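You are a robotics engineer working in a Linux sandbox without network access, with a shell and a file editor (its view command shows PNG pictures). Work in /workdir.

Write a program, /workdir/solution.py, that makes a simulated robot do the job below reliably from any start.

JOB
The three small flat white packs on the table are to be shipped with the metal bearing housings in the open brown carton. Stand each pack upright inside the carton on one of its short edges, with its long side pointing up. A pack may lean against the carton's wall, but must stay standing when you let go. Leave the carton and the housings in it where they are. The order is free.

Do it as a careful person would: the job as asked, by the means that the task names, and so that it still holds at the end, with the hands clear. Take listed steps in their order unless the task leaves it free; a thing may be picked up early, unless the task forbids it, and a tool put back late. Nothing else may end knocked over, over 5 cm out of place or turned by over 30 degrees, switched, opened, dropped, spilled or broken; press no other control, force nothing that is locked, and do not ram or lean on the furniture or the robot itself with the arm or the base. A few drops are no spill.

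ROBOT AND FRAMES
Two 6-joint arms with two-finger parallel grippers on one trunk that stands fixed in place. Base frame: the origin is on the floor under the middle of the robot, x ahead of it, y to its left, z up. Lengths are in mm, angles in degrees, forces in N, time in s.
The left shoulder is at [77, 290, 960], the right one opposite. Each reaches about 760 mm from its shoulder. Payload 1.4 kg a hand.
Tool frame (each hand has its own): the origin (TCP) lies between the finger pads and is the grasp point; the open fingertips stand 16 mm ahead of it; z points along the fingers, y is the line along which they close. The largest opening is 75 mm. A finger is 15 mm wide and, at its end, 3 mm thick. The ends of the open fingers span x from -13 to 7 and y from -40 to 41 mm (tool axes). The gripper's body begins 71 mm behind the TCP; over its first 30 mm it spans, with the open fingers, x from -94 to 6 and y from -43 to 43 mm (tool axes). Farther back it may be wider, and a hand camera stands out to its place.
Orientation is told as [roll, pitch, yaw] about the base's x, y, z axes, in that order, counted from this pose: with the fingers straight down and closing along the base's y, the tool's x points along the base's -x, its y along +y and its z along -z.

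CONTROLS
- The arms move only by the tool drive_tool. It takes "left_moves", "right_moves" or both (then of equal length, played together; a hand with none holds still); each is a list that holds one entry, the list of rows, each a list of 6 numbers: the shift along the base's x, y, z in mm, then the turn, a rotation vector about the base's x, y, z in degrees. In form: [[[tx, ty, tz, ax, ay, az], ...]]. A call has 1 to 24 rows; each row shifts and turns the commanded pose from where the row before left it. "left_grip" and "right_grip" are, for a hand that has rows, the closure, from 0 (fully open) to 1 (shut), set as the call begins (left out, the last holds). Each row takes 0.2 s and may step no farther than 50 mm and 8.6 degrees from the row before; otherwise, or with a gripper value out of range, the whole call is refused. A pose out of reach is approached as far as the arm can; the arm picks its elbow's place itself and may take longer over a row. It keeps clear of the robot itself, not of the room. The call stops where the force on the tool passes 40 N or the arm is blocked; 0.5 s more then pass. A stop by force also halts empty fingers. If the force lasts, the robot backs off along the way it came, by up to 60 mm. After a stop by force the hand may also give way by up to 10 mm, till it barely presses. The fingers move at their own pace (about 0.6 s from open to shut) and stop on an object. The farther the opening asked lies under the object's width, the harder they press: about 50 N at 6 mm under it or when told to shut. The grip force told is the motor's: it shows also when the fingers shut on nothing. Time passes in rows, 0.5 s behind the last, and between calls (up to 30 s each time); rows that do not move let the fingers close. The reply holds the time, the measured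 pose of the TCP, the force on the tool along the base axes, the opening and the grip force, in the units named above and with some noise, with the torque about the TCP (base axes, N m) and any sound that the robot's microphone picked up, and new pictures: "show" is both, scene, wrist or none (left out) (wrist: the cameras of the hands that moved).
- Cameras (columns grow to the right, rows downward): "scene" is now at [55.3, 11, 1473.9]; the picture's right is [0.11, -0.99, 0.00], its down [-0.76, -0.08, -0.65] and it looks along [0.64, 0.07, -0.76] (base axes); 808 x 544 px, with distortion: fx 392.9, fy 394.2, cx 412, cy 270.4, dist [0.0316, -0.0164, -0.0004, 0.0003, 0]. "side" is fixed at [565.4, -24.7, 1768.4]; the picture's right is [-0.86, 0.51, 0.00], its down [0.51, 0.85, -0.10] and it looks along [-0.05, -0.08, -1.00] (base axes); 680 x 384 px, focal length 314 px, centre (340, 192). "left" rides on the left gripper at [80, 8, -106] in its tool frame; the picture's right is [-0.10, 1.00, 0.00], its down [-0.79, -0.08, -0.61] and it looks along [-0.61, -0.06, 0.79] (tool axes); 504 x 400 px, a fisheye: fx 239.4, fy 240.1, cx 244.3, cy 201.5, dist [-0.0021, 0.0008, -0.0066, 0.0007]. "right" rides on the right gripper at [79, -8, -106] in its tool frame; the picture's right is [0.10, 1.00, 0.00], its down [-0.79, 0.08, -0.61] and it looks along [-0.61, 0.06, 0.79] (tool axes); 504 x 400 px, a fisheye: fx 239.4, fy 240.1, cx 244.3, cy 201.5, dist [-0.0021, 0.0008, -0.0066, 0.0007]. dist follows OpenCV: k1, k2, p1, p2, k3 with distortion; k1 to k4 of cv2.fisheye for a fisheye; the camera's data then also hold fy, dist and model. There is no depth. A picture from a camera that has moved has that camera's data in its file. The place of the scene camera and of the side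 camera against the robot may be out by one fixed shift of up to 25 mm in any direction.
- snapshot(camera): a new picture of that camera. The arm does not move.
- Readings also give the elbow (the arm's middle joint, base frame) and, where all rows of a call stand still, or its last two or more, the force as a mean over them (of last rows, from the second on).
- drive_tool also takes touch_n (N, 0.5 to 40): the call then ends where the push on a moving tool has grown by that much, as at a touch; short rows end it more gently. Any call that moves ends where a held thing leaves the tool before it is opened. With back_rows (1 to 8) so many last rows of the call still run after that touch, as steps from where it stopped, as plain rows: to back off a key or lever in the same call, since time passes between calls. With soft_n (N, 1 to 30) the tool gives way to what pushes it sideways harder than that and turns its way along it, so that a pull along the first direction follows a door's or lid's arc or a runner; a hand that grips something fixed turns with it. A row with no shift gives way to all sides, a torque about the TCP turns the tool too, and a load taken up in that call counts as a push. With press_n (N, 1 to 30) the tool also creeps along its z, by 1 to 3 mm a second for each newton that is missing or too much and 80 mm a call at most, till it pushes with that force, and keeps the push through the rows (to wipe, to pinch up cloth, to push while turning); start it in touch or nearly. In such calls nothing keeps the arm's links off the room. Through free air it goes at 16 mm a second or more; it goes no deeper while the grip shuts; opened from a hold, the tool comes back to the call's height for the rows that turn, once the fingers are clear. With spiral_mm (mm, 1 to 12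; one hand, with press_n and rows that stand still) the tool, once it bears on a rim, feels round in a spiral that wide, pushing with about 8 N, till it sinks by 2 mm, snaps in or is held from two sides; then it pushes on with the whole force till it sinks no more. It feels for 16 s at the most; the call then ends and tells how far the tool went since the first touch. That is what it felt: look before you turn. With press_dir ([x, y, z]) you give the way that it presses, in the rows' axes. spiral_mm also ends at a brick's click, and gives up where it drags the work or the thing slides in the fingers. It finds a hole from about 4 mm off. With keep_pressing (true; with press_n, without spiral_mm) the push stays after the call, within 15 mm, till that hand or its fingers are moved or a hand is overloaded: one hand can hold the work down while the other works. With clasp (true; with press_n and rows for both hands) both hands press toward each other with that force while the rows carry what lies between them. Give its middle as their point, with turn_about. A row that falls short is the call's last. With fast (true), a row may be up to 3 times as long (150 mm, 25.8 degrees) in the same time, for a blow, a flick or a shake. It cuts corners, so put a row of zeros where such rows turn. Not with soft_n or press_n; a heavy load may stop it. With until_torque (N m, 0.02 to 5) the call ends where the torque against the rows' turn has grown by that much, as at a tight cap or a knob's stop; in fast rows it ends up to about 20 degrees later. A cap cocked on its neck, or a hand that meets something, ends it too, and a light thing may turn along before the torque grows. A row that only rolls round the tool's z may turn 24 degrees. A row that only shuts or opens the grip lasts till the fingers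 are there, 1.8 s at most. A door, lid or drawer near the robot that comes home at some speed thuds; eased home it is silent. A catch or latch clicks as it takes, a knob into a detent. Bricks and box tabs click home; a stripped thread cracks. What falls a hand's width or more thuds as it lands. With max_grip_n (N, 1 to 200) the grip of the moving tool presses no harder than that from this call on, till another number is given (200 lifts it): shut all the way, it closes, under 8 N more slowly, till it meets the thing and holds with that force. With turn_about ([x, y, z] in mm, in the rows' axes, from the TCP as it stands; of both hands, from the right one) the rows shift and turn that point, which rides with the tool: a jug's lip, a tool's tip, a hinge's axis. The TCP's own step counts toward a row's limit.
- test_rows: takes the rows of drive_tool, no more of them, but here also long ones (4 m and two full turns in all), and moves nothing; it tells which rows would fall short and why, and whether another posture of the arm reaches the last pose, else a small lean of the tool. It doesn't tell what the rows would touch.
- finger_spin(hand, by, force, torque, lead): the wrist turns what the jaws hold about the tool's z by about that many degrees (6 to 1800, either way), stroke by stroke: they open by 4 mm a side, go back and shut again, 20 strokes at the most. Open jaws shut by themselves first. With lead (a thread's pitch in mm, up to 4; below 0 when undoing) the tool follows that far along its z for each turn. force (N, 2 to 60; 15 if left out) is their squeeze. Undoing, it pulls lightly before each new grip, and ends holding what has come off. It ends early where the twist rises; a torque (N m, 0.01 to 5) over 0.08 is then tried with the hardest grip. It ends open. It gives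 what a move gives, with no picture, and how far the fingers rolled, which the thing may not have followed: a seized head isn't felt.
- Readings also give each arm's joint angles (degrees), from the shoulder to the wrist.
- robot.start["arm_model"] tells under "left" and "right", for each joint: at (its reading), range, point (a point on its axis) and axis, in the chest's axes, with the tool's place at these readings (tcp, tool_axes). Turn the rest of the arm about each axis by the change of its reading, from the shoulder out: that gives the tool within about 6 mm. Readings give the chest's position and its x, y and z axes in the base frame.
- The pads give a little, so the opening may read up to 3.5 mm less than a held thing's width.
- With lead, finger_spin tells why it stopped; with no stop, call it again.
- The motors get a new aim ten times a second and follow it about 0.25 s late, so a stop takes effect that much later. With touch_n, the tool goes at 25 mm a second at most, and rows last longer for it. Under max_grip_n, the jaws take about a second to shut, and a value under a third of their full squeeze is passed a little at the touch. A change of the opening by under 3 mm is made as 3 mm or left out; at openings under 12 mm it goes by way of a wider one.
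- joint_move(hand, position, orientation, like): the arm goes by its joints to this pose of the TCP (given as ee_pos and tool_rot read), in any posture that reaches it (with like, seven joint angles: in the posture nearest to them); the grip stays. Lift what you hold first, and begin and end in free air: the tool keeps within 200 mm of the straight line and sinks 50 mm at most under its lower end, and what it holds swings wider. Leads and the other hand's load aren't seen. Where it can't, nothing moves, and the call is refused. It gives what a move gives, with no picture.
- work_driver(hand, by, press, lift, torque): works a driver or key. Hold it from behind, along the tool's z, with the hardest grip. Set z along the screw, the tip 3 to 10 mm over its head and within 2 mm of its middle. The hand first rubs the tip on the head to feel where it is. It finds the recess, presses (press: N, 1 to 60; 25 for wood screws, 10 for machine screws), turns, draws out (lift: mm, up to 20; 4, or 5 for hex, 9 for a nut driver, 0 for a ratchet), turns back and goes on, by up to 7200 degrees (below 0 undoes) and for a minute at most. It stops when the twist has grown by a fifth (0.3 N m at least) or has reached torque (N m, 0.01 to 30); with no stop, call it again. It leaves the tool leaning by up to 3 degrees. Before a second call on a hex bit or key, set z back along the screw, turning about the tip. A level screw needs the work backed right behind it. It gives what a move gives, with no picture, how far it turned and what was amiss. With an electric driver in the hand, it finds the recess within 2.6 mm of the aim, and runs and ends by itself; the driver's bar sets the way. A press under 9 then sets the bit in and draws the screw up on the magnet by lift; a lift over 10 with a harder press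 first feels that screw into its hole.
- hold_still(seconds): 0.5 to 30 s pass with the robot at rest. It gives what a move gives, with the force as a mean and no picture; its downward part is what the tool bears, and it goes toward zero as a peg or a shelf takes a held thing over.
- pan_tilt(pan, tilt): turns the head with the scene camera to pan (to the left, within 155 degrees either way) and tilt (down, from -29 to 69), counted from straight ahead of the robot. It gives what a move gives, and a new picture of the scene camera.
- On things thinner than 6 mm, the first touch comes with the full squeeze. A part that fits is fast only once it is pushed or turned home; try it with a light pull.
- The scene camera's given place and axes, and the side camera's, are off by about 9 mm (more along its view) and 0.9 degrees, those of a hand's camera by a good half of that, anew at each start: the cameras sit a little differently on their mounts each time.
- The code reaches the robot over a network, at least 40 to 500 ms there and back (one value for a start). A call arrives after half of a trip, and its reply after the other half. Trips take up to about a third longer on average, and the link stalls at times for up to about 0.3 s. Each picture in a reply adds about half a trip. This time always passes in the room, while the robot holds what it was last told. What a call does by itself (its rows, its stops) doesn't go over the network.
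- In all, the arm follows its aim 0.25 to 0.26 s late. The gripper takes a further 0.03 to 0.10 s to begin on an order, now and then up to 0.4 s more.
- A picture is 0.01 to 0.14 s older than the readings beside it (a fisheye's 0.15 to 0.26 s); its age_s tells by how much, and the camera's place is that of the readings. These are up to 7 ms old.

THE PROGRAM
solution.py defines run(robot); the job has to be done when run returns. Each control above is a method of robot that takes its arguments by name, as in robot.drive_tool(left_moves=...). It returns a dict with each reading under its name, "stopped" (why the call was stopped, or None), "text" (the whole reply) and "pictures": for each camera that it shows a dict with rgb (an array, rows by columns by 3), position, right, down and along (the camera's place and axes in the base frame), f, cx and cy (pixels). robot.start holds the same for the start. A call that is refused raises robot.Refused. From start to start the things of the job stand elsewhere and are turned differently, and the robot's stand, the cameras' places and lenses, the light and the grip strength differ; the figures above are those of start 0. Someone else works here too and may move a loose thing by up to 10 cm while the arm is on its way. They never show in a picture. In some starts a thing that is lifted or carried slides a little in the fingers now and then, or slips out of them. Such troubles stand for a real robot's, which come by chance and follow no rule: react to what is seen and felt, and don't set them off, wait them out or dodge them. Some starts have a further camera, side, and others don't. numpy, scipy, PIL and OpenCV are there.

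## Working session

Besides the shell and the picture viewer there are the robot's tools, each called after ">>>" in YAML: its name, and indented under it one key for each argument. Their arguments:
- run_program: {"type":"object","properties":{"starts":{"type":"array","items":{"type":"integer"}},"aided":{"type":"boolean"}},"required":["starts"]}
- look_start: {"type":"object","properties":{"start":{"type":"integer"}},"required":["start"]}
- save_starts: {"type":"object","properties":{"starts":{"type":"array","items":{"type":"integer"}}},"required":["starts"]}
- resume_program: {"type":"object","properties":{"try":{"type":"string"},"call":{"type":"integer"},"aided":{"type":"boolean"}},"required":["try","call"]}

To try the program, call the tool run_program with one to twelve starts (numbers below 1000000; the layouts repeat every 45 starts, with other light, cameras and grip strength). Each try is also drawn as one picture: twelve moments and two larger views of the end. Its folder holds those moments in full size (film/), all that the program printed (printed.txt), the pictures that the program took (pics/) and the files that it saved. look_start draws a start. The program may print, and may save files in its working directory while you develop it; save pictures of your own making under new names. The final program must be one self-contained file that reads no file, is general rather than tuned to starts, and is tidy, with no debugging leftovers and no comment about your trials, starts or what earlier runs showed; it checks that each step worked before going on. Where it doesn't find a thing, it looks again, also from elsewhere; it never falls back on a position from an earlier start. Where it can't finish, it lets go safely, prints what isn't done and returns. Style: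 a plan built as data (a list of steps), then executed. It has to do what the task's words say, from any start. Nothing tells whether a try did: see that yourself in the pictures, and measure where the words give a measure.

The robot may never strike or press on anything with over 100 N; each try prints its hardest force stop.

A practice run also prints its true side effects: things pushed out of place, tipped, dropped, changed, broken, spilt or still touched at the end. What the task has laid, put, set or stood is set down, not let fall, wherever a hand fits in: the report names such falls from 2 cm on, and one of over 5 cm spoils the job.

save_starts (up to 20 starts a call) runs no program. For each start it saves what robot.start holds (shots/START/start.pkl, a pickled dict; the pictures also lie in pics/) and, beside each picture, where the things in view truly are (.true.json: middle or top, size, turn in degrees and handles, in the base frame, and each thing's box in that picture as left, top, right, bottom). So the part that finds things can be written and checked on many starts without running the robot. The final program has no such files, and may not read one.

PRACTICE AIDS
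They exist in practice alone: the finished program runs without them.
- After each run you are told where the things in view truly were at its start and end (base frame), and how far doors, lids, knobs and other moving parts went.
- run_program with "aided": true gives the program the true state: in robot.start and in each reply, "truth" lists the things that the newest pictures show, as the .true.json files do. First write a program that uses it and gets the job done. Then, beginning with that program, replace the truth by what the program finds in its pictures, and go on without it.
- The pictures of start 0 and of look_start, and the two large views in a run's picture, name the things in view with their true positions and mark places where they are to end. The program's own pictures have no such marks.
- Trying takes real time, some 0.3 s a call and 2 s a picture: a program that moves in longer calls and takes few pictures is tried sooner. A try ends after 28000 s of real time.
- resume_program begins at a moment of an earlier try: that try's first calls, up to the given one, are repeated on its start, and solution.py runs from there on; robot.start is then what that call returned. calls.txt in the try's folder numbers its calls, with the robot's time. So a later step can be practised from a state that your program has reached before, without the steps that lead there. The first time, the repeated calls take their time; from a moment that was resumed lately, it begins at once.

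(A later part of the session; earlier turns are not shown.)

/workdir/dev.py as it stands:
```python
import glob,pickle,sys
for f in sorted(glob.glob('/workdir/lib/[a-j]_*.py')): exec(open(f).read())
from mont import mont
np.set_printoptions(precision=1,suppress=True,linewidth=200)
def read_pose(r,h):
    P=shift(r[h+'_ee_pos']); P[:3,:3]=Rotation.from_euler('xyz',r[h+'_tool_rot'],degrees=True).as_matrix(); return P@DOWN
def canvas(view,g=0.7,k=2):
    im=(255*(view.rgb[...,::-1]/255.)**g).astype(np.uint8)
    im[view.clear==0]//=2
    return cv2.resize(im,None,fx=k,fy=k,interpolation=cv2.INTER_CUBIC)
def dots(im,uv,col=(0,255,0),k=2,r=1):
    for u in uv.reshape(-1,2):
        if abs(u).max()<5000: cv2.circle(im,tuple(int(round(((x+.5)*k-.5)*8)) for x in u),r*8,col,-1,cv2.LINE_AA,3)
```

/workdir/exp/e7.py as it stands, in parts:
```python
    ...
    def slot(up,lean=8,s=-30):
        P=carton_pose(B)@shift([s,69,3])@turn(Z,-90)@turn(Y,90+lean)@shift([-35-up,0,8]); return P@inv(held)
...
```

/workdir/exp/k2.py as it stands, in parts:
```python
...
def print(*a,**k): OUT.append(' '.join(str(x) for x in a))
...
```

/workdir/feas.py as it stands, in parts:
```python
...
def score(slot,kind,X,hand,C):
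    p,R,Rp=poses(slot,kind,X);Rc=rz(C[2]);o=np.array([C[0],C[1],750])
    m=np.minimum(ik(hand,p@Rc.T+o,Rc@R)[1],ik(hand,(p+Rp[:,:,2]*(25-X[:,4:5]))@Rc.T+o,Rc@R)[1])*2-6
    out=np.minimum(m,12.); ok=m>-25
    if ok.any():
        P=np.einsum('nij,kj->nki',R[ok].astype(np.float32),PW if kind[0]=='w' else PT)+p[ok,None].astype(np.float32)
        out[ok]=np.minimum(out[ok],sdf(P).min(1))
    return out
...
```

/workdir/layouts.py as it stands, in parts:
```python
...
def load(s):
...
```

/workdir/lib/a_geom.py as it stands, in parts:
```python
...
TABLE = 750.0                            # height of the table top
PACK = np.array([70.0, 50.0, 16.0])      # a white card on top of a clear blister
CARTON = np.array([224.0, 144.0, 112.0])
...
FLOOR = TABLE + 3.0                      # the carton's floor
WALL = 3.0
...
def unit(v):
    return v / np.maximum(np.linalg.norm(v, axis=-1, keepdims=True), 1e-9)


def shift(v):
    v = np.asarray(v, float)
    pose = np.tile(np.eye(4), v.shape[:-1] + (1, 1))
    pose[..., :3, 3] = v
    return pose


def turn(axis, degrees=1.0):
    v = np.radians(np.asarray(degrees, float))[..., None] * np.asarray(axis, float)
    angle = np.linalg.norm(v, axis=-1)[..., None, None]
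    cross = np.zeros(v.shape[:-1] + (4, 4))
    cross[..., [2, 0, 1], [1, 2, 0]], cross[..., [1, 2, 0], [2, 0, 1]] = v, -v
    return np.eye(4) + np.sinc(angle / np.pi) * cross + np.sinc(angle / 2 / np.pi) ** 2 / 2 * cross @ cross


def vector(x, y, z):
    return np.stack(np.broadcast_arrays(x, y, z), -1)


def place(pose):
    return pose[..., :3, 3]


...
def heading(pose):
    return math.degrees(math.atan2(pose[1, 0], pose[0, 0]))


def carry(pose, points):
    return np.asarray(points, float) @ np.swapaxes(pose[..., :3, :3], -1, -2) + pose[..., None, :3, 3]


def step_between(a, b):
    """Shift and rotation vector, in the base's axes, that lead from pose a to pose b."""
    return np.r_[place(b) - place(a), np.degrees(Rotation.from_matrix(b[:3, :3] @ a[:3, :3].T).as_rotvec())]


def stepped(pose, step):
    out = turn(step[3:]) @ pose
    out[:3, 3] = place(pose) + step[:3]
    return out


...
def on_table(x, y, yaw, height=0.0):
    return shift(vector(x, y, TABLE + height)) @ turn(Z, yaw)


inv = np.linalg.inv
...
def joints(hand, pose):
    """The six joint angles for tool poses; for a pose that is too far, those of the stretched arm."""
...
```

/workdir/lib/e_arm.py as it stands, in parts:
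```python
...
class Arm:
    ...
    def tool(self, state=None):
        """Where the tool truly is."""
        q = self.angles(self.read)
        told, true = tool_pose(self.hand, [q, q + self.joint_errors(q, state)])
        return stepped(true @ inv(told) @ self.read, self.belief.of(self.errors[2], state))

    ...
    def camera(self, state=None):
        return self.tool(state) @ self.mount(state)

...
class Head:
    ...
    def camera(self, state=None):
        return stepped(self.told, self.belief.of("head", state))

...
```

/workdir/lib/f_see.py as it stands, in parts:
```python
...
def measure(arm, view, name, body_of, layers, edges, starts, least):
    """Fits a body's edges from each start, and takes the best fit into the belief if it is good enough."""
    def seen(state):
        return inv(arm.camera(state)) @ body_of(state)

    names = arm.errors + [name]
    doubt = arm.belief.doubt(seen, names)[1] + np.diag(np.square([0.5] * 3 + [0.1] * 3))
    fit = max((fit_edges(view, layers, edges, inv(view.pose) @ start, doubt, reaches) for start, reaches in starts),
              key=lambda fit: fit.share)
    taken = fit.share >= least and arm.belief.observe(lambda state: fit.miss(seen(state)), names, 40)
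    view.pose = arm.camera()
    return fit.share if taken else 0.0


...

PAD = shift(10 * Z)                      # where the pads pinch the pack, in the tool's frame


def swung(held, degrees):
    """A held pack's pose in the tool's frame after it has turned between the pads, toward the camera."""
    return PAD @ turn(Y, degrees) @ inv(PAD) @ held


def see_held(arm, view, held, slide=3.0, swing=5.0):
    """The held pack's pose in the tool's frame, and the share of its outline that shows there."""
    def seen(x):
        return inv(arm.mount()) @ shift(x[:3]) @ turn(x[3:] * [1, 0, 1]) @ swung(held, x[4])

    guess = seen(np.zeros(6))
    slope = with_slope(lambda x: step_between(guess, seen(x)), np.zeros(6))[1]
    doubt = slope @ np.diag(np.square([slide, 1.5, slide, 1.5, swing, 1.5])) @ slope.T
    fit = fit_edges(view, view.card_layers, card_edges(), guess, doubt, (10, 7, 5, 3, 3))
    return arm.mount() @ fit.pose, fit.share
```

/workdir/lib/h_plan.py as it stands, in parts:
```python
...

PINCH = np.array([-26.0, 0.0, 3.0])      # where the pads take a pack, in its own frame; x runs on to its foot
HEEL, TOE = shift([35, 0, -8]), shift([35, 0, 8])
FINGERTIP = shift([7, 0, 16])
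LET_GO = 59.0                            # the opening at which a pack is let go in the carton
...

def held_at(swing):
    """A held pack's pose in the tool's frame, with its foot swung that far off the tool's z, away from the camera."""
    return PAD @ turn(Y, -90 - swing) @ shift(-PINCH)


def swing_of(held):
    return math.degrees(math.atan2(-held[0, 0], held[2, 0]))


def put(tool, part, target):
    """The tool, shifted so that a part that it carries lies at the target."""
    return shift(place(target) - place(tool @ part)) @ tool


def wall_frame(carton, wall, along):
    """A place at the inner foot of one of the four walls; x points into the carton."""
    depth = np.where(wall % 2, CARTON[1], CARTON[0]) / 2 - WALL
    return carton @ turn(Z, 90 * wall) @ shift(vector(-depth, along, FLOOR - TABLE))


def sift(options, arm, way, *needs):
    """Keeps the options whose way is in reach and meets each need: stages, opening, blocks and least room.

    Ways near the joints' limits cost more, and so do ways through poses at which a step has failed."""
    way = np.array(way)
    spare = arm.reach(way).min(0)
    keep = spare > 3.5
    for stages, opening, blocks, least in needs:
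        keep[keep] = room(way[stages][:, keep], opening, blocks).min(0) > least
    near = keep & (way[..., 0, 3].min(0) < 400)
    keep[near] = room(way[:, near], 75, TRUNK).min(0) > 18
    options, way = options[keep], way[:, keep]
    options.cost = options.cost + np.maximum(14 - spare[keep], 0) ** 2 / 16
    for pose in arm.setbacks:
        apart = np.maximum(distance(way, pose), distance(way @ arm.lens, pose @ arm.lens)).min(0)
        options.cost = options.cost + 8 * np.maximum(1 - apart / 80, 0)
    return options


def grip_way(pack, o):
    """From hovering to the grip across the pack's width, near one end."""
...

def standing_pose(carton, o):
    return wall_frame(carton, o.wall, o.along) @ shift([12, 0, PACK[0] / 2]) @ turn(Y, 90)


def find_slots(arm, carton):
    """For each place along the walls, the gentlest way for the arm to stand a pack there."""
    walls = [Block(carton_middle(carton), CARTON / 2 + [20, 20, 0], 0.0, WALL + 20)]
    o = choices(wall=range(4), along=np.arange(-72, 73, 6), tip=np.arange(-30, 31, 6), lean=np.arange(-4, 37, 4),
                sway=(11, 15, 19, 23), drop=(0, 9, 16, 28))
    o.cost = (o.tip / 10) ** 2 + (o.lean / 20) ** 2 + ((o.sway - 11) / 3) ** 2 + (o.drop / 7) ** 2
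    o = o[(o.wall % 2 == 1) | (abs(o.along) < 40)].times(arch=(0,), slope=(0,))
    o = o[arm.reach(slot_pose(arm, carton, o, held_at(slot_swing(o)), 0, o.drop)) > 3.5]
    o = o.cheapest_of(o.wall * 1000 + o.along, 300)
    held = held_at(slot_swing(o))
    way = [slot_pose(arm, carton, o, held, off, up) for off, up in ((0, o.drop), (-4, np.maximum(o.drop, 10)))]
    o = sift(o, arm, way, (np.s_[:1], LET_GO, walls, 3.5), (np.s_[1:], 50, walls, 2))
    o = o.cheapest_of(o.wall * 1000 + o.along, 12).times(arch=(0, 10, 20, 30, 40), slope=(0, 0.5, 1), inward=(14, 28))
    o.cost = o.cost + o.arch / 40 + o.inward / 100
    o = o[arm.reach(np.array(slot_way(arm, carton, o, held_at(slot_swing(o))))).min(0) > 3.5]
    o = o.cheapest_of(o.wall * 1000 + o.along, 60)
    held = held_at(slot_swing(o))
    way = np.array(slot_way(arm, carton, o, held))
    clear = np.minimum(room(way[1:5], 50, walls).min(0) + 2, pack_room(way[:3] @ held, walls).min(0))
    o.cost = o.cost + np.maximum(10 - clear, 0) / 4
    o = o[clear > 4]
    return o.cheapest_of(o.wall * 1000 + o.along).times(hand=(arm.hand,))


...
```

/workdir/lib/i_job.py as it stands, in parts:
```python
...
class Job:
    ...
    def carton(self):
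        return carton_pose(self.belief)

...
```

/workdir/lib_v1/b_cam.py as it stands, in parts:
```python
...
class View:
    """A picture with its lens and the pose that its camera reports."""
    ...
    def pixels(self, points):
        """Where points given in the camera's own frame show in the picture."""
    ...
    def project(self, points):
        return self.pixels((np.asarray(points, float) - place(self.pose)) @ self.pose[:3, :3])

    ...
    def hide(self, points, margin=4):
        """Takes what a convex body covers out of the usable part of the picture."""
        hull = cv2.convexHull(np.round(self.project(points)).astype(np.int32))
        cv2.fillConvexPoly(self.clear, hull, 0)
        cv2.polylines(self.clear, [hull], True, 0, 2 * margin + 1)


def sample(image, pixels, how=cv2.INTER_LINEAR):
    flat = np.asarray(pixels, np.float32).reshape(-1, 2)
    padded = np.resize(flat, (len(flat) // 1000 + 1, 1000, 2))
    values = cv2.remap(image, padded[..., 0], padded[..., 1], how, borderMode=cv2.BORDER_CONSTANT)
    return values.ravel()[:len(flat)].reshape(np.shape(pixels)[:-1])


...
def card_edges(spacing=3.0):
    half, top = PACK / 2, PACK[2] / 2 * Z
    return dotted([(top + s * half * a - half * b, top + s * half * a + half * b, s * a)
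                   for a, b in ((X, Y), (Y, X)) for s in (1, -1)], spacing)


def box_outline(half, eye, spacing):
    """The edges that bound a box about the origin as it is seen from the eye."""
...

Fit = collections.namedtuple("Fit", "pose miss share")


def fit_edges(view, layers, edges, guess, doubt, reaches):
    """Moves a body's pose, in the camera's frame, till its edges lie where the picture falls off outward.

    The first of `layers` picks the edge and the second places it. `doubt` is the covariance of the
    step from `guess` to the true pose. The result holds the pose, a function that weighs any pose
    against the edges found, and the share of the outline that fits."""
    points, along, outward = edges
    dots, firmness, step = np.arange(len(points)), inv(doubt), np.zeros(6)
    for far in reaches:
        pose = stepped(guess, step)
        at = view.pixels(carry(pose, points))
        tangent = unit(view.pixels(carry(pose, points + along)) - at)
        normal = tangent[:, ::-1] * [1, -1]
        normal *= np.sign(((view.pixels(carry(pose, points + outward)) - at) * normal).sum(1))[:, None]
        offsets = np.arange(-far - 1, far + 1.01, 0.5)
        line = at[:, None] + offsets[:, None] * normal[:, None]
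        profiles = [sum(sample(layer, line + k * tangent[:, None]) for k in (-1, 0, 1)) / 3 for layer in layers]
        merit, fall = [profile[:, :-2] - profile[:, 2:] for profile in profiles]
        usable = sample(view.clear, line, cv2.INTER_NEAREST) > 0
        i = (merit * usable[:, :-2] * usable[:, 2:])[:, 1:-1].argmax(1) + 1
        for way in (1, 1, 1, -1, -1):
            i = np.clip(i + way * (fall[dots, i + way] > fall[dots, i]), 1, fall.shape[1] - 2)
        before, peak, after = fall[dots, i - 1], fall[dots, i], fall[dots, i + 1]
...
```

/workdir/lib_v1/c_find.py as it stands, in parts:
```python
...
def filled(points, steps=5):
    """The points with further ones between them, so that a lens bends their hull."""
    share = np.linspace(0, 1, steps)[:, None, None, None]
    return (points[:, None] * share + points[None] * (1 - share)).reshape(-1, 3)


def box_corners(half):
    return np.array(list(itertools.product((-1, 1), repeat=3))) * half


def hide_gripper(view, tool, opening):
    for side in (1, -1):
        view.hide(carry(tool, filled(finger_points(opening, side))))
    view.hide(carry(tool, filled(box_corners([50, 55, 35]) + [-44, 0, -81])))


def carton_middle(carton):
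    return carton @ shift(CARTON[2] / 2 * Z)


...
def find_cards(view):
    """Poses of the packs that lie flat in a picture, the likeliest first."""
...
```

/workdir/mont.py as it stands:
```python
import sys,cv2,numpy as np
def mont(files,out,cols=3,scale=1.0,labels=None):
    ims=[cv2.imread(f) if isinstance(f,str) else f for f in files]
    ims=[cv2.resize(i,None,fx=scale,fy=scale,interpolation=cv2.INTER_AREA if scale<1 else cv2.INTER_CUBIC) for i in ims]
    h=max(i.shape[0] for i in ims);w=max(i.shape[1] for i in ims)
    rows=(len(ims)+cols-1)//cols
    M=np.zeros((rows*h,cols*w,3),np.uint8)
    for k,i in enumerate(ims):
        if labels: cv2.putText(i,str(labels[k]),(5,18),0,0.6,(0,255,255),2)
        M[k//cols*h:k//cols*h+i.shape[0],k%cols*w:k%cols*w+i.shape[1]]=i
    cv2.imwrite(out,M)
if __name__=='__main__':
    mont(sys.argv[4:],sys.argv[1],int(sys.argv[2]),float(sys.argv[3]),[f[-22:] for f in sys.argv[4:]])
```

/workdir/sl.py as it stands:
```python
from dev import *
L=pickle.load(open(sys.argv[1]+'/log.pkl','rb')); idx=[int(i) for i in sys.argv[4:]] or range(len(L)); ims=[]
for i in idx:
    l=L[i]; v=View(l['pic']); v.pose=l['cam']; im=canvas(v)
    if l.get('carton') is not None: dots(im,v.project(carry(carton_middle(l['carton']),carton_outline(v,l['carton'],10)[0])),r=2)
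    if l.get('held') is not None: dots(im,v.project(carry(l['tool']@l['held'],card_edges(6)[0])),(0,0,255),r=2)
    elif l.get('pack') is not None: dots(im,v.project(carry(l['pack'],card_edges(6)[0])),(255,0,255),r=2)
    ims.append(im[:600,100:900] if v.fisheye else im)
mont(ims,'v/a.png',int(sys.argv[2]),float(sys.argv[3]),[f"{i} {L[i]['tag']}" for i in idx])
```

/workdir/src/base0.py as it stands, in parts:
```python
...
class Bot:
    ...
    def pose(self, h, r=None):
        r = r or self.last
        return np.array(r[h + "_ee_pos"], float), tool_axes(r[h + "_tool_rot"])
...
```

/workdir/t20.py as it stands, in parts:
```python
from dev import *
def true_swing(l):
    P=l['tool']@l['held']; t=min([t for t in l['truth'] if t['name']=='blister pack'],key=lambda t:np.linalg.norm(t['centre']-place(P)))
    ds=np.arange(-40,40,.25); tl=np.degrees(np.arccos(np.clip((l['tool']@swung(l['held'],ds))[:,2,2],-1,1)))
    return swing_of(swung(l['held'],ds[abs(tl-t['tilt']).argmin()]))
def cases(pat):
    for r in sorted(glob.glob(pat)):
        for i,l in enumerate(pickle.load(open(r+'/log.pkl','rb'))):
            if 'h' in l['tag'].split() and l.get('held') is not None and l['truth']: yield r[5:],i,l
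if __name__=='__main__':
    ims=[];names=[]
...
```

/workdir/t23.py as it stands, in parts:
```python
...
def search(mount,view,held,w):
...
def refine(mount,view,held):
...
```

View /workdir/start0/pics/000_scene.png

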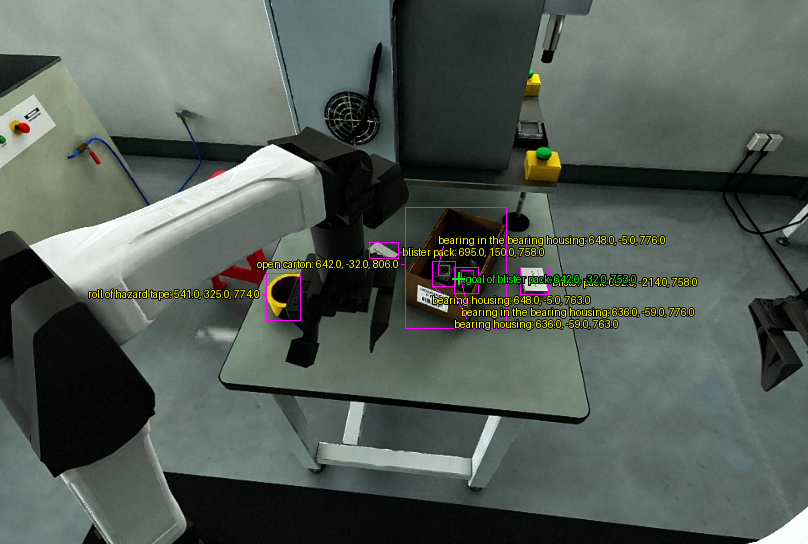

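```bash
cd /workdir && cat > t24.py <<'EOF'
from t23 import *
def true_held(l,L,i):
    c=[t for k in range(i,-1,-1) for t in (L[k]['truth'] or []) if t['name']=='open carton'][0]
    Ct=on_table(*c['centre'][:2],c['yaw'])
    if abs((heading(l['carton'])-c['yaw']+180)%360-180)>90: Ct=Ct@turn(Z,180)
    P=l['tool']@l['held']; t=min([t for t in l['truth'] if t['name']=='blister pack'],key=lambda t:np.linalg.norm(t['centre']-place(P)))
    h=swung(l['held'],swing_of(l['held'])-true_swing(l)).copy(); h[:3,3]=place(inv(l['tool'])@l['carton']@inv(Ct)@shift(t['centre'])); return h
if __name__=='__main__':
  R=[]
  for r in sorted(glob.glob(sys.argv[1])):
    L=pickle.load(open(r+'/log.pkl','rb'))
    for i,l in enumerate(L):
        if l.get('held') is None or not l['truth'] or l['step']!='lower': continue
        v=View(l['pic']); v.pose=l['cam']; hide_gripper(v,l['tool'],l['opening'])
        h=true_held(l,L,i); Hs,b,e=search(l['mount'],v,held_at(-13),(0.3,)); H,sh=refine(l['mount'],v,Hs[0])
        row=[*place(inv(h)@PAD),*place(inv(Hs[0])@PAD)[::2],*place(inv(H)@PAD),swing_of(Hs[0])-swing_of(h),swing_of(H)-swing_of(h)]
        R.append(row+list(place(Hs[0]@HEEL)-place(h@HEEL))+list(place(H@HEEL)-place(h@HEEL))); print(r[5:],i,l['hand'][0],f'{swing_of(h):.0f}',np.array(row),f'{b.max():.2f} {sh:.2f}')
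  print(np.mean(R,0)); print(np.std(R,0))
EOF
python t24.py 'runs/019*'
```

```text
019_start17 17 l -11 [-40.6   0.5   4.7 -32.    9.  -33.3  -0.3   9.1  -0.4   0.1] 0.85 0.92
019_start17 22 l -18 [-36.7   0.1   5.4 -33.5   9.  -33.8  -0.4   8.9   1.2   1.2] 0.81 0.88
019_start17 23 l -18 [-37.1  -1.1   5.9 -33.5  10.5 -32.3  -2.3   8.8  32.9  31.1] 0.63 0.49
019_start17 33 r -6 [-31.9  -0.2   5.6 -30.5   6.  -30.3   0.1   6.5  -0.8  -0.5] 0.84 0.92
019_start17 34 r -6 [-30.3  -0.9   6.3 -20.   10.5 -19.1  -0.8   8.   27.   27. ] 0.65 0.74
019_start17 41 r -10 [-30.1   0.4   3.4 -24.5   9.  -22.9  -0.3  10.7   1.3   1.8] 0.84 0.64
019_start17 42 r -8 [-29.8  -0.8   3.5 -21.5  10.5 -19.1  -0.9  13.5   8.8   5.8] 0.82 0.75
019_start2 16 r -12 [-20.7  -1.9  -0.9 -20.    0.  -19.6  -0.8  -0.1  -0.9  -1. ] 0.75 0.73
019_start2 17 r -12 [-20.4  -1.6  -0.1 -21.5  -1.5 -20.4  -0.   -3.6  25.1  25.7] 0.75 0.35
019_start2 24 r -12 [-26.9   0.4   1.6 -20.    7.5 -18.6  -1.3   8.7   0.8   1. ] 0.81 0.79
019_start2 25 r -11 [-25.2  -0.7   2.5 -24.5   3.  -24.4   1.3   2.8  22.3  24. ] 0.75 0.36
019_start2 47 l -12 [-26.4  -1.7   1.4 -27.5   1.5 -25.8  -0.4   3.8   1.4   1.4] 0.82 0.75
019_start2 48 l -12 [-26.1  -1.5   2.7 -23.    4.5 -22.4  -0.6   3.6  22.7  22.8] 0.73 0.30
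019_start24 18 l -11 [-29.6  -0.    1.7 -30.5   1.5 -29.6  -0.7   2.7   0.1  -0.2] 0.84 0.64
019_start24 19 l -11 [-28.5  -0.2   2.7 -24.5   6.  -24.   -0.8   5.   20.1  21.1] 0.73 0.29
019_start24 26 r -10 [-22.4   1.2   2.7 -21.5   3.  -20.3   1.    4.5  -0.8  -0.3] 0.78 0.80
019_start24 27 r -8 [-24.7   1.4   2.5 -27.5   3.  -27.2  -0.8   0.9  29.2  29.3] 0.56 0.73
019_start24 34 l -11 [-33.4   0.1   4.3 -32.    6.  -30.7  -0.4   8.2   0.1   0.9] 0.85 0.67
019_start24 35 l -13 [-31.6  -2.9   4.4 -27.5   7.5 -27.1   0.8   8.4   6.1   6.9] 0.72 0.40
019_start24 40 l -22 [-40.   -0.2   4.4 -35.   10.5 -35.6  -0.   12.2   1.4   2. ] 0.81 0.94
019_start24 41 l -23 [-39.9  -0.6   5.3 -36.5  10.5 -35.8  -1.1  10.8  23.9  21.3] 0.72 0.48
019_start9 23 l -10 [-34.5  -0.4   2.6 -26.    9.  -25.   -0.3  10.3   0.9   1.4] 0.79 0.77
019_start9 24 l -10 [-34.2  -0.6   3.2 -23.   10.5 -21.4  -0.2  12.9   6.9   3.4] 0.72 0.68
019_start9 34 r -13 [-32.5   0.6   7.1 -30.5   9.  -29.    0.3  10.2   3.5  -0.6] 0.81 0.87
019_start9 35 r -13 [-30.3   0.7   7.  -27.5  10.5 -26.5   0.6  10.2   5.8   6.5] 0.68 0.54
019_start9 42 l -9 [-34.4  -0.3   2.6 -29.    1.5 -28.1  -0.8   3.1  -0.    0.3] 0.83 0.65
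019_start9 43 l -8 [-30.9  -0.3   2.6 -20.    7.5 -19.7  -0.1  10.9   9.5   3.5] 0.75 0.92
[-30.7  -0.4   3.5 -26.8   6.5 -26.   -0.3   7.1   9.2   8.7  -7.5  -0.5  -1.9  -6.5   0.1  -3.1]
[ 5.4  1.   2.   5.   3.7  5.3  0.7  4.2 11.1 11.1 12.1  1.1  4.8 13.2  1.6  5. ]
```

```bash
cd /workdir && python - <<'EOF'
import re
s=open('lib/f_see.py').read()
i=s.index('PAD = shift(10 * Z)')
s=s[:i]+'''PAD = shift(10 * Z)                      # where the pads pinch the pack, in the tool's frame
PINCH = np.array([-23.0, 0.0, 3.0])      # and in the pack's own frame, in which x runs on to its foot


def held_at(swing, slide=(0, 0, 0)):
    """A held pack's pose in the tool's frame, with its foot swung that far off the tool's z, away from the camera."""
    return PAD @ turn(Y, -90 - swing) @ shift(slide - PINCH)


def swing_of(held):
    return math.degrees(math.atan2(-held[0, 0], held[2, 0]))


def swung(held, degrees):
    """A held pack's pose in the tool's frame after it has turned between the pads, toward the camera."""
    return PAD @ turn(Y, degrees) @ inv(PAD) @ held


def card_contrast(view, packs):
    """By how much, from -1 to 1, the picture gets darker across each dot of the card's edges."""
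    points, _, outward = card_edges(5.0)
    inside, outside = (view.project(carry(packs, points + k * outward)) for k in (-1.5, 1.5))
    light = np.log(view.white + 10)
    return np.clip(4 * (sample(light, inside) - sample(light, outside)), -1, 1) * sample(view.clear, outside)


def brass_match(view, packs):
    """How well, from -1 to 1, the picture's yellow matches the two brass parts in a pack's blister."""
    soft = np.log(cv2.GaussianBlur(view.rgb, (0, 0), 0.7) + 8)
    x, y = np.mgrid[-31:32:2, -12:13:4].reshape(2, -1)
    want = np.clip(1.15 - np.hypot((abs(x) - 13.5) / 10, y / 7.8), 0, 0.3)
    seen = sample(soft[..., :2].mean(2) - soft[..., 2], view.project(carry(packs, vector(x, y, -2))))
    return unit(seen - seen.mean(-1, keepdims=True)) @ unit(want - want.mean())


def search(score_of, *grids):
    """The best values on a grid, refined on a finer one about them, and their score."""
    best = None
    for _ in range(2):
        values = np.array(np.meshgrid(*grids)).reshape(len(grids), -1)
        scores = score_of(*values)
        best = values[:, scores.argmax()]
        grids = [value + (grid[1] - grid[0]) * np.linspace(-2, 2, 5) / 3 for value, grid in zip(best, grids)]
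    return best, scores.max()


def see_held(arm, view):
    """The pose in the tool's frame of a pack that hangs with its blister toward the camera, or None."""
    def score_of(swing, along, aside, across):
        packs = arm.tool() @ held_at(swing, vector(along, aside, across))
        edges = np.where(card_edges(5.0)[2][:, 0] < 0, 0, card_contrast(view, packs)).mean(-1)
        return brass_match(view, packs) + 0.3 * edges - ((swing - expected) / 200) ** 2 - (across / 8) ** 2

    expected = swing_of(arm.held)
    (swing, *slide), score = search(score_of, range(-46, 25, 3), range(-9, 21, 2), (-3, 0, 3), (-1.5, 0, 1.5))
    return held_at(swing, slide) if score > 0.6 else None
'''
open('lib/f_see.py','w').write(s)
s=open('lib/h_plan.py').read()
s=s.replace('''PINCH = np.array([-26.0, 0.0, 3.0])      # where the pads take a pack, in its own frame; x runs on to its foot
''','')
i=s.index('def held_at'); k=s.index('def put(')
s=s[:i]+s[k:]
open('lib/h_plan.py','w').write(s)
EOF
cat > t25.py <<'EOF'
from t20 import *
import time
def true_held(l,L,i):
    c=[t for k in range(i,-1,-1) for t in (L[k]['truth'] or []) if t['name']=='open carton'][0]
    Ct=on_table(*c['centre'][:2],c['yaw'])
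    if abs((heading(l['carton'])-c['yaw']+180)%360-180)>90: Ct=Ct@turn(Z,180)
    P=l['tool']@l['held']; t=min([t for t in l['truth'] if t['name']=='blister pack'],key=lambda t:np.linalg.norm(t['centre']-place(P)))
    h=swung(l['held'],swing_of(l['held'])-true_swing(l)).copy(); h[:3,3]=place(inv(l['tool'])@l['carton']@inv(Ct)@shift(t['centre'])); return h
_s=search; SC=[0]
def search(*a):
    r=_s(*a); SC[0]=r[1]; return r
import dev; dev.search=search
if __name__=='__main__':
  R=[]
  for r in sorted(glob.glob(sys.argv[1])):
    L=pickle.load(open(r+'/log.pkl','rb'))
    for i,l in enumerate(L):
        if l.get('held') is None or not l['truth'] or 'h' not in l['tag'].split() or swing_of(l['held'])>25: continue
        v=View(l['pic']); v.pose=l['cam']; hide_gripper(v,l['tool'],l['opening']); t=time.time()
        h=true_held(l,L,i); H=see_held(types.SimpleNamespace(tool=lambda:l['tool'],held=held_at(-12)),v); t=time.time()-t
        if H is None: print(r[5:],i,l['step'],'NONE',SC); continue
        row=[*place(inv(h)@PAD),*place(inv(H)@PAD),swing_of(H)-swing_of(h),*(place(H@HEEL)-place(h@HEEL))]
        if l['step']=='lower': R.append(row)
        if len(sys.argv)>2 or abs(row[6])>4: print(r[9:],i,l['step'],l['hand'][0],f'{swing_of(h):.0f}',np.array(row),f'{SC[0]:.2f}')
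  print(np.mean(R,0)); print(np.std(R,0),t)
EOF
python t25.py 'runs/019*' v
```

```text
start17 14 pivot l -8 [-32.8   1.    4.7 -34.7   0.    3.   -0.4  -1.    0.5   1.9] 0.97
start17 15 pivot l -7 [-33.    0.    5.4 -34.7   0.    3.   -1.2  -0.8  -0.3   1.5] 0.98
start17 16 pivot l -12 [-32.4   0.5   4.4 -34.7   0.    3.   -1.    0.2   0.2   2.1] 0.95
start17 17 lower l -11 [-40.6   0.5   4.7 -40.7   0.    3.   -0.4  -1.2   0.5   0.2] 1.01
start17 20 pivot l -11 [-37.2   0.4   5.  -39.3   0.    3.   -1.2  -0.1   0.4   2. ] 0.97
start17 21 pivot l -17 [-36.6   1.    4.4 -38.7   0.    3.   -0.8   0.2   1.    1.9] 0.97
start17 22 lower l -18 [-36.7   0.1   5.4 -38.7   0.    3.   -0.8  -0.8   0.4   2.2] 0.98
start17 32 pivot r -8 [-28.3  -0.7   4.3 -30.    0.    3.5  -1.7   1.3  -0.4   1.2] 0.88
start17 33 lower r -6 [-31.9  -0.2   5.6 -33.3   0.    3.5  -1.8   0.1   0.1   1.1] 0.93
start17 40 pivot r -11 [-30.    0.1   2.  -30.7   0.    3.   -0.3   1.5   0.    0.3] 0.88
start17 41 lower r -10 [-30.1   0.4   3.4 -30.7   0.    3.   -0.7   0.5   0.1   0.3] 0.94
start2 15 pivot r -11 [-20.8  -1.8  -0.1 -17.3  -1.    3.   -0.6   2.9  -1.3  -4.3] 0.91
start2 16 lower r -12 [-20.7  -1.9  -0.9 -17.3  -2.    3.    0.1   3.   -0.   -4.1] 0.94
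start2 23 pivot r -12 [-25.6  -1.1   1.1 -24.7  -1.    3.   -0.2   1.9  -0.8  -1.4] 0.92
start2 24 lower r -12 [-26.9   0.4   1.6 -23.3  -1.    3.   -1.2   1.8   0.6  -4.3] 0.93
start2 46 pivot l -11 [-27.   -1.7   2.4 -26.   -1.    3.    0.4  -0.   -1.1  -1. ] 0.91
start2 47 lower l -12 [-26.4  -1.7   1.4 -25.3  -1.    3.    1.4  -0.   -1.2  -0.8] 0.94
start24 15 pivot l -5 [-26.9   0.4   5.1 -30.7   0.    2.5   3.4  -6.1   0.3   4.9] 0.94
start24 16 pivot l -5 [-27.1  -2.4   4.3 -30.    0.    3.    2.6  -4.   -2.5   3.7] 0.85
start24 17 pivot l -11 [-25.3  -2.1   4.7 -29.3   0.    3.   -0.1  -0.8  -2.1   4.2] 0.96
start24 18 lower l -11 [-29.6  -0.    1.7 -29.3   0.    3.    1.1   0.1  -0.   -0.1] 0.97
start24 25 pivot r -9 [-21.9   1.8   1.4 -22.    1.    3.   -1.6   3.1   0.7  -0.8] 0.92
start24 26 lower r -10 [-22.4   1.2   2.7 -21.3   1.    3.   -0.8   0.9   0.4  -1.4] 0.92
start24 33 pivot l -11 [-31.4   1.5   6.5 -36.    0.    3.   -0.3  -2.2   1.3   5.1] 0.97
start24 34 lower l -11 [-33.4   0.1   4.3 -36.7   0.    2.5   0.1  -1.3  -0.1   3.6] 0.99
start24 38 pivot l -12 [-33.4  -1.4   4.4 -36.    0.    3.    2.2  -3.3  -0.5   3.7] 0.88
start24 39 pivot l -23 [-30.4  -0.5   5.3 -35.3   0.    3.   -0.6   0.5  -1.3   5. ] 0.97
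start24 40 lower l -22 [-40.   -0.2   4.4 -42.7   0.    3.   -0.6   0.4  -0.7   2.6] 0.99
start9 22 pivot l -10 [-33.2   0.7   2.3 -32.    0.    3.   -1.5   2.1   0.4  -1.9] 0.96
start9 23 lower l -10 [-34.5  -0.4   2.6 -32.7   0.    3.   -1.1   1.4  -0.2  -2.3] 0.89
start9 33 pivot r -13 [-30.8   0.6   6.3 -33.3  -1.    3.   -2.4   0.1   0.9   2. ] 0.88
start9 34 lower r -13 [-32.5   0.6   7.1 -36.    0.    3.5  -2.5   0.1   0.6   2.9] 0.88
start9 41 pivot l -9 [-31.3   0.4   1.3 -28.    0.    3.   -0.4   1.5   0.3  -3.6] 0.88
start9 42 lower l -9 [-34.4  -0.3   2.6 -27.3   0.    3.   -0.   -0.7  -0.5  -7.1] 0.94
[-31.4  -0.1   3.3 -31.1  -0.2   3.   -0.5   0.3   0.   -0.5]
[5.7 0.8 2.  7.3 0.7 0.2 1.  1.1 0.5 3. ] 0.11613845825195312
```

```bash
cd /workdir && cat > t26.py <<'EOF'
from dev import *
ims=[];names=[]
for r in sorted(glob.glob(sys.argv[1])):
    L=pickle.load(open(r+'/log.pkl','rb'))
    for i,l in enumerate(L):
        if l['step']!='check': continue
        v=View(l['pic']); v.pose=l['cam']; im=canvas(v,0.55,3); P=l['carton']@l['standing'][-1]
        dots(im,v.project(carry(P,card_edges(8)[0])),(0,0,255),k=3,r=1); c=(v.project(place(P))*3).astype(int)
        im=np.pad(im,((200,200),(200,200),(0,0))); ims.append(im[c[1]+30:c[1]+370,c[0]+30:c[0]+370]); names.append(f"{r[9:]}:{i} s{unit(place(v.pose)-place(P))@P[:3,2]:.2f}")
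mont(ims[:20],'v/a.png',4,0.85,names)
EOF
python t26.py 'runs/019*'
```

```text
(no output)
```

View /workdir/v/a.png

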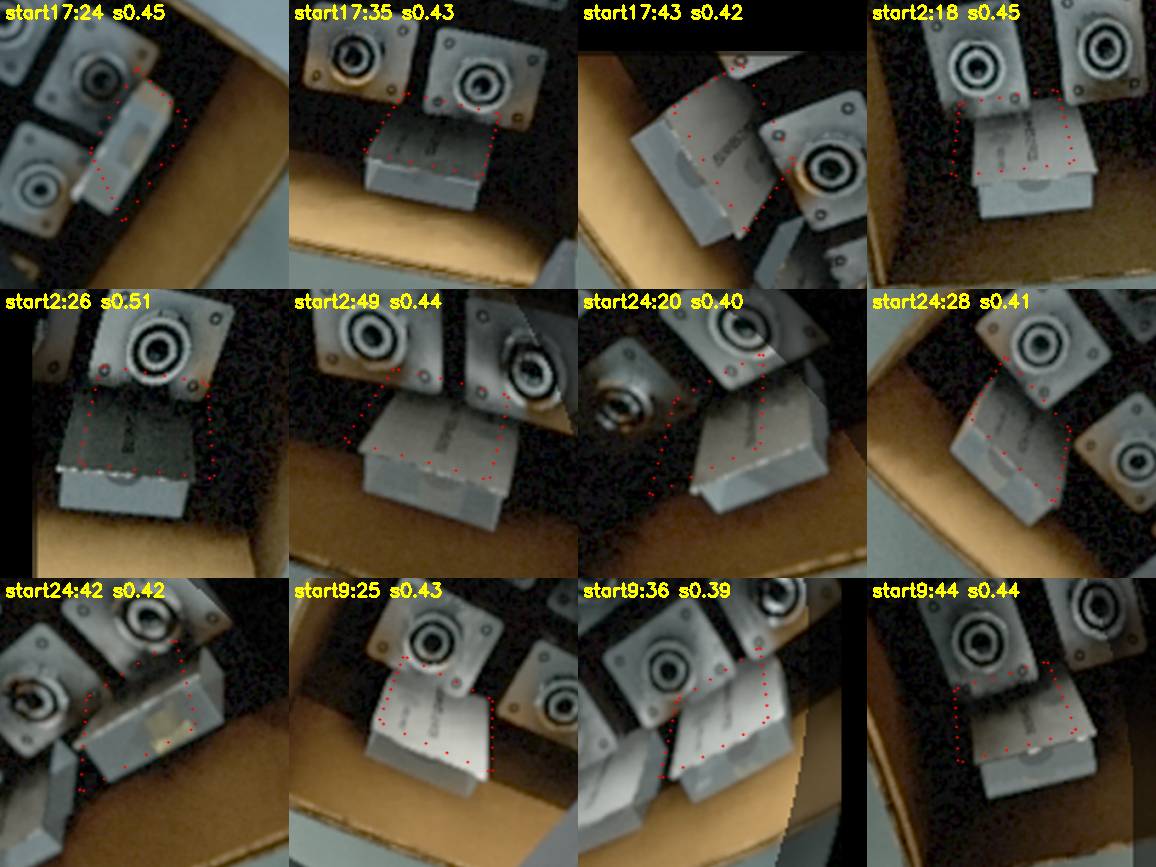

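```bash
cd /workdir && grep -n -B6 -A3 "does not see the pack" runs/019_start2/log.txt | cut -c1-200; python sl.py runs/019_start2 3 0.5 29 30 31
```

```text
77-   plan_grip cost=2.3 end=0.0 tilt=32.0 lean=0.0
78-    travel #147 n0 off [ 0.3 -1.1  5. ] F [-5.4  3.8 -1.7] w 75.0
79-  [29] pack 1.00 [621.2 151.2  38.2] est(c) [ 48.1 253.6   8. ] true-est [5.4 2.4 0. ] tilt 0
80-   plan_grip cost=2.3 end=0.0 tilt=32.0 lean=0.0
81-  [30] pack 1.00 [621.1 152.3  38.3] est(c) [ 47.8 254.6   8. ] true-est [5.7 1.4 0. ] tilt 0
82-  [31] pack 0.00 [621.1 152.3  38.3] est(c) [ 47.8 254.6   8. ] true-est [5.7 1.4 0. ] tilt 0
83:trouble: the left hand does not see the pack where it was
84-#153 t259.8 survey the table
85-  [32] carton 0.98  [494.4 -73.7 -18.5]
86-  [33] carton 0.95  [494.3 -73.3 -18.4]
```

View /workdir/v/a.png

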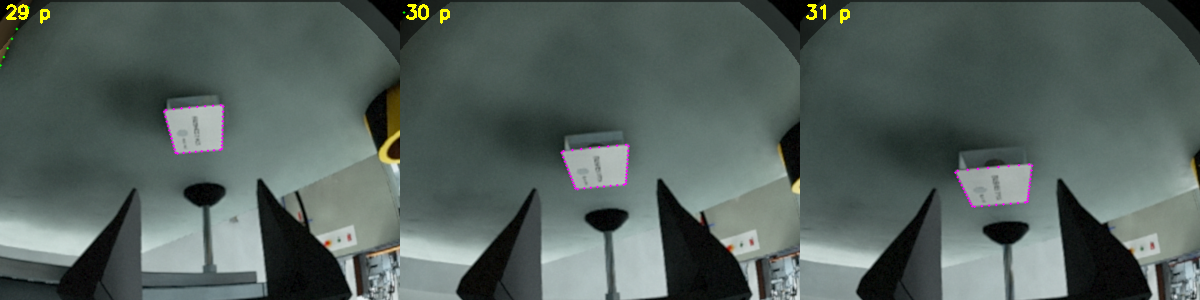

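```bash
cd /workdir && cat > t27.py <<'EOF'
from dev import *
L=pickle.load(open(sys.argv[1]+'/log.pkl','rb'))
for i in map(int,sys.argv[2:]):
    l=L[i]; v=View(l['pic']); v.pose=l['cam']; hide_gripper(v,l['tool'],l['opening'])
    g=inv(v.pose)@l['pack']
    for sp in ([2,2,2,.6,.6,1],[6,6,6,3,3,3]):
        f=fit_edges(v,v.card_layers,card_edges(),g,np.diag(np.square(sp)),(7,5,3,3)); print(i,f.share,step_between(l['pack'],v.pose@f.pose),l['pic'].get('age_s'))
    print([ (place(c),round(heading(c))) for c in find_cards(v)], place(l['pack']))
EOF
python t27.py runs/019_start2 29 30 31; sed -n 146,156p runs/019_start2/calls.txt | cut -c1-200
```

```text
29 1.0 [-0.   0.   0.   0.1 -0.   0. ] 0.201
29 1.0 [ 0.1  0.1 -0.1  0.1 -0.1  0. ] 0.201
[(array([621.1, 151.3, 758. ]), 38)] [621.2 151.2 758. ]
30 1.0 [ 0.3  0.3 -0.2  0.1 -0.   0. ] 0.208
30 1.0 [ 0.5  0.4 -0.3  0.2 -0.   0.1] 0.208
[(array([621.4, 152.8, 758. ]), 38)] [621.1 152.3 758. ]
31 1.0 [ 0.6  0.4 -0.7  0.2 -0.   0. ] 0.206
31 1.0 [ 1.   0.7 -0.8  0.4 -0.   0.1] 0.206
[(array([620.7, 152.5, 758. ]), 38)] [621.1 152.3 758. ]
146 251.5 s snapshot
147 254.4 s drive_tool
148 254.7 s snapshot
149 256.6 s drive_tool
150 257.9 s drive_tool
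151 258.1 s snapshot
152 259.8 s drive_tool
153 260.1 s snapshot
154 262.1 s drive_tool
155 265.6 s drive_tool
156 265.9 s snapshot
```

```bash
cd /workdir && cat > t27.py <<'EOF'
from dev import *
L=pickle.load(open(sys.argv[1]+'/log.pkl','rb'))
for i in map(int,sys.argv[2:]):
    l=L[i]; v=View(l['pic']); v.pose=l['cam']; hide_gripper(v,l['tool'],l['opening']); a=v.clear.mean()
    v.hide(carry(carton_middle(l['carton']), filled(box_corners(CARTON / 2))), 2)
    g=inv(v.pose)@l['pack']; print(a,v.clear.mean())
    f=fit_edges(v,v.card_layers,card_edges(),g,np.diag(np.square([1,1,1,.2,.2,.7])),(7,5,3,3)); print(i,f.share,step_between(l['pack'],v.pose@f.pose),l['pic'].get('age_s'))
    print(place(l['tool']),joints('left',l['tool']))
EOF
python t27.py runs/019_start2 29 30 31
```

```text
0.5909275793650793 0.5207886904761905
29 1.0 [-0. -0.  0.  0.  0. -0.] 0.201
[577.6 115.8 862.3] [ 24.2  60.7  41.1  61.8 117.8  58.5]
0.5909722222222222 0.3536855158730159
30 1.0 [ 0.1  0.1 -0.1  0.   0.  -0. ] 0.208
[579.2 118.4 819.6] [ 24.   62.6  47.2  54.2 118.   57.8]
0.5909722222222222 0.13710813492063492
31 0.0 [-0. -0. -0. -0. -0.  0.] 0.206
[588.4 127.5 795.9] [ 22.7  64.9  48.1  50.1 117.7  56.7]
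```

```bash
cd /workdir && rm -rf lib_v2 && cp -r lib lib_v2 && python - <<'EOF'
def sub(path,*pairs):
    s=open(path).read()
    for a,b in pairs:
        assert s.count(a)==1,(path,a,s.count(a))
        s=s.replace(a,b)
    open(path,'w').write(s)
def between(path,a,b,new):
    s=open(path).read(); i=s.index(a); k=len(s) if b is None else s.index(b,i)
    open(path,'w').write(s[:i]+new+s[k:])
sub('lib/b_cam.py',
('''        hull = cv2.convexHull(np.round(self.project(points)).astype(np.int32))
        cv2.fillConvexPoly(self.clear, hull, 0)
        cv2.polylines(self.clear, [hull], True, 0, 2 * margin + 1)
''','''        ahead = points[unit(points - place(self.pose)) @ self.pose[:3, 2] > 0.3]
        if len(ahead):
            hull = cv2.convexHull(np.round(self.project(ahead)).astype(np.int32))
            cv2.fillConvexPoly(self.clear, hull, 0)
            cv2.polylines(self.clear, [hull], True, 0, 2 * margin + 1)
'''),
('''Fit = collections.namedtuple("Fit", "pose miss share")
''','''def edge_pixels(view, poses, edges):
    """For poses in the camera's frame: where a body's edge dots show, and the ways along and out of the edges."""
    points, along, outward = edges
    at = view.pixels(carry(poses, points))
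    tangent = unit(view.pixels(carry(poses, points + along)) - at)
    normal = tangent[..., ::-1] * [1, -1]
    return at, tangent, normal * np.sign(((view.pixels(carry(poses, points + outward)) - at) * normal).sum(-1))[..., None]


def edge_contrast(view, poses, edges):
    """How clearly, from -1 to 1, a light body at each of the poses stands out along its edges."""
    at, _, normal = edge_pixels(view, inv(view.pose) @ poses, edges)
    light = np.log(view.white + 10)
    fall = sample(light, at - 1.5 * normal) - sample(light, at + 1.5 * normal)
    return (np.clip(4 * fall, -1, 1) * sample(view.clear, at, cv2.INTER_NEAREST)).mean(-1)


Fit = collections.namedtuple("Fit", "pose miss share")
'''),
('''    points, along, outward = edges
    dots, firmness''','''    points = edges[0]
    dots, firmness'''),
('''        pose = stepped(guess, step)
        at = view.pixels(carry(pose, points))
        tangent = unit(view.pixels(carry(pose, points + along)) - at)
        normal = tangent[:, ::-1] * [1, -1]
        normal *= np.sign(((view.pixels(carry(pose, points + outward)) - at) * normal).sum(1))[:, None]
''','''        at, tangent, normal = edge_pixels(view, stepped(guess, step), edges)
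'''))
between('lib/f_see.py','def card_contrast','def brass_match','')
sub('lib/f_see.py',('names, 40)','names, 100)'),
('''        edges = np.where(card_edges(5.0)[2][:, 0] < 0, 0, card_contrast(view, packs)).mean(-1)
        return brass_match(view, packs) + 0.3 * edges - ((swing - expected) / 200) ** 2 - (across / 8) ** 2

    expected = swing_of(arm.held)
''','''        surprise = ((swing - swing_of(arm.held)) / 200) ** 2 + (across / 8) ** 2
        return brass_match(view, packs) + 0.25 * edge_contrast(view, packs, edges) - surprise

    edges = card_edges(5.0)
    edges = edges[:, edges[2, :, 0] >= 0]
'''),
('''PINCH = np.array([-23.0, 0.0, 3.0])      # and in the pack's own frame, in which x runs on to its foot
''','''PINCH = np.array([-23.0, 0.0, 3.0])      # and in the pack's own frame, in which x runs on to its foot
HEEL, TOE = shift([35, 0, -8]), shift([35, 0, 8])
'''))
open('lib/f_see.py','a').write('''

def wall_frame(carton, wall, along):
    """A place at the inner foot of one of the four walls; x points into the carton."""
    depth = np.where(wall % 2, CARTON[1], CARTON[0]) / 2 - WALL
    return carton @ turn(Z, 90 * wall) @ shift(vector(-depth, along, FLOOR - TABLE))


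def standing_pose(carton, slot, out=4.0):
    """A pack on its short edge, with its top that far off a wall. Its foot is in the narrow gap along the wall."""
    foot = np.minimum(out, 4.0)
    lean = np.degrees(np.arcsin((out - foot) / PACK[0]))
    return wall_frame(carton, slot.wall, slot.along) @ shift(vector(foot + PACK[2], 0, 0)) @ turn(Y, 90 + lean) @ inv(TOE)


def see_standing(view, carton, slot):
    """How far along the wall a pack stands from its slot and how far its top is off the wall, or None."""
    def score_of(aside, out, twist):
        packs = standing_pose(carton, slot, out) @ turn(X, twist) @ shift(vector(0, aside, 0))
        return edge_contrast(view, packs, edges)

    edges = box_outline(PACK / 2, place(inv(standing_pose(carton, slot, 12)) @ view.pose), 3.0)
    edges = edges[:, edges[0, :, 0] < -10]
    (aside, out, _), score = search(score_of, range(-30, 31, 2), range(-6, 45, 2), (-6, 0, 6))
    return (aside, out) if score > 0.6 else None
''')
sub('lib/h_plan.py',('HEEL, TOE = shift([35, 0, -8]), shift([35, 0, 8])\n',''))
between('lib/h_plan.py','def wall_frame','def sift','')
between('lib/h_plan.py','def standing_pose','def find_slots','')
EOF
cat > t28.py <<'EOF'
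from dev import *
import dev
_s=search; SC=[0]
def search(*a):
    r=_s(*a); SC[0]=r; return r
dev.search=search
for r in sorted(glob.glob(sys.argv[1])):
    L=pickle.load(open(r+'/log.pkl','rb'))
    for i,l in enumerate(L):
        if l['step']!='check': continue
        v=View(l['pic']); v.pose=l['cam']; hide_gripper(v,l['tool'],l['opening']); P=l['standing'][-1]
        wall=int(round(math.degrees(math.atan2(P[1,2],P[0,2]))/90))%4; slot=types.SimpleNamespace(wall=wall,along=place(inv(wall_frame(np.eye(4),wall,0))@P)[1])
        c=[t for k in range(i,-1,-1) for t in (L[k]['truth'] or []) if t['name']=='open carton'][0]
        Ct=on_table(*c['centre'][:2],c['yaw'])
        if abs((heading(l['carton'])-c['yaw']+180)%360-180)>90: Ct=Ct@turn(Z,180)
        t=min([t for t in l['truth'] if t['name']=='blister pack'],key=lambda t:np.linalg.norm(t['centre']-place(l['carton']@P)))
        tp=place(inv(wall_frame(Ct,wall,slot.along))@shift(t['centre']))
        see_standing(v,l['carton'],slot); s=f"{r[9:]}:{i} true aside {tp[1]:.0f} out {tp[0]-8+35*math.sin(math.radians(t['tilt']-90)):.0f} tilt {t['tilt']} est {SC[0][0]} {SC[0][1]:.2f}"
        for w,al in ((wall,slot.along-85*np.sign(slot.along)),((wall+2)%4,slot.along)):
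            see_standing(v,l['carton'],types.SimpleNamespace(wall=w,along=al)); s+=f" other {SC[0][1]:.2f}"
        print(s)
EOF
python t25.py 'runs/019*'; python t28.py 'runs/019*'
```

```text
[-31.4  -0.1   3.3 -31.   -0.2   3.1  -0.5   0.4   0.   -0.6]
[5.7 0.8 2.  7.  0.7 0.2 1.2 1.1 0.5 2.6] 0.12498044967651367
start17:24 true aside 2 out 28 tilt 115 est [-1.3 27.3  2. ] 1.00 other 0.39 other 0.62
start17:35 true aside -1 out 1 tilt 90 est [-2.   2.7 -2. ] 1.00 other 0.75 other 0.63
start17:43 true aside 0 out 3 tilt 90 est [0.  0.7 0. ] 1.00 other 1.00 other 0.70
start2:18 true aside -9 out 0 tilt 90 est [-9.3 -1.3 -8. ] 1.00 other 0.47 other 0.71
start2:26 true aside 6 out 4 tilt 90 est [6.7 2.7 0. ] 1.00 other 0.25 other 0.00
start2:49 true aside -5 out 2 tilt 90 est [-6.7  2.  -2. ] 1.00 other 0.50 other 0.96
start24:20 true aside -16 out -0 tilt 90 est [-17.3   0.7  -4. ] 1.00 other 0.38 other 0.17
start24:28 true aside -2 out 3 tilt 90 est [-2.   2.7 -2. ] 1.00 other 0.42 other 0.75
start24:42 true aside -10 out 18 tilt 105 est [-11.3  18.    2. ] 1.00 other 1.00 other 0.77
start9:25 true aside 1 out 0 tilt 90 est [ 2.   3.3 -2. ] 1.00 other 0.47 other 0.61
start9:36 true aside -4 out 3 tilt 90 est [-6.   2.7  0. ] 1.00 other 0.96 other 0.71
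start9:44 true aside -7 out 1 tilt 90 est [-7.3  0.  -2. ] 1.00 other 0.34 other 0.25
```

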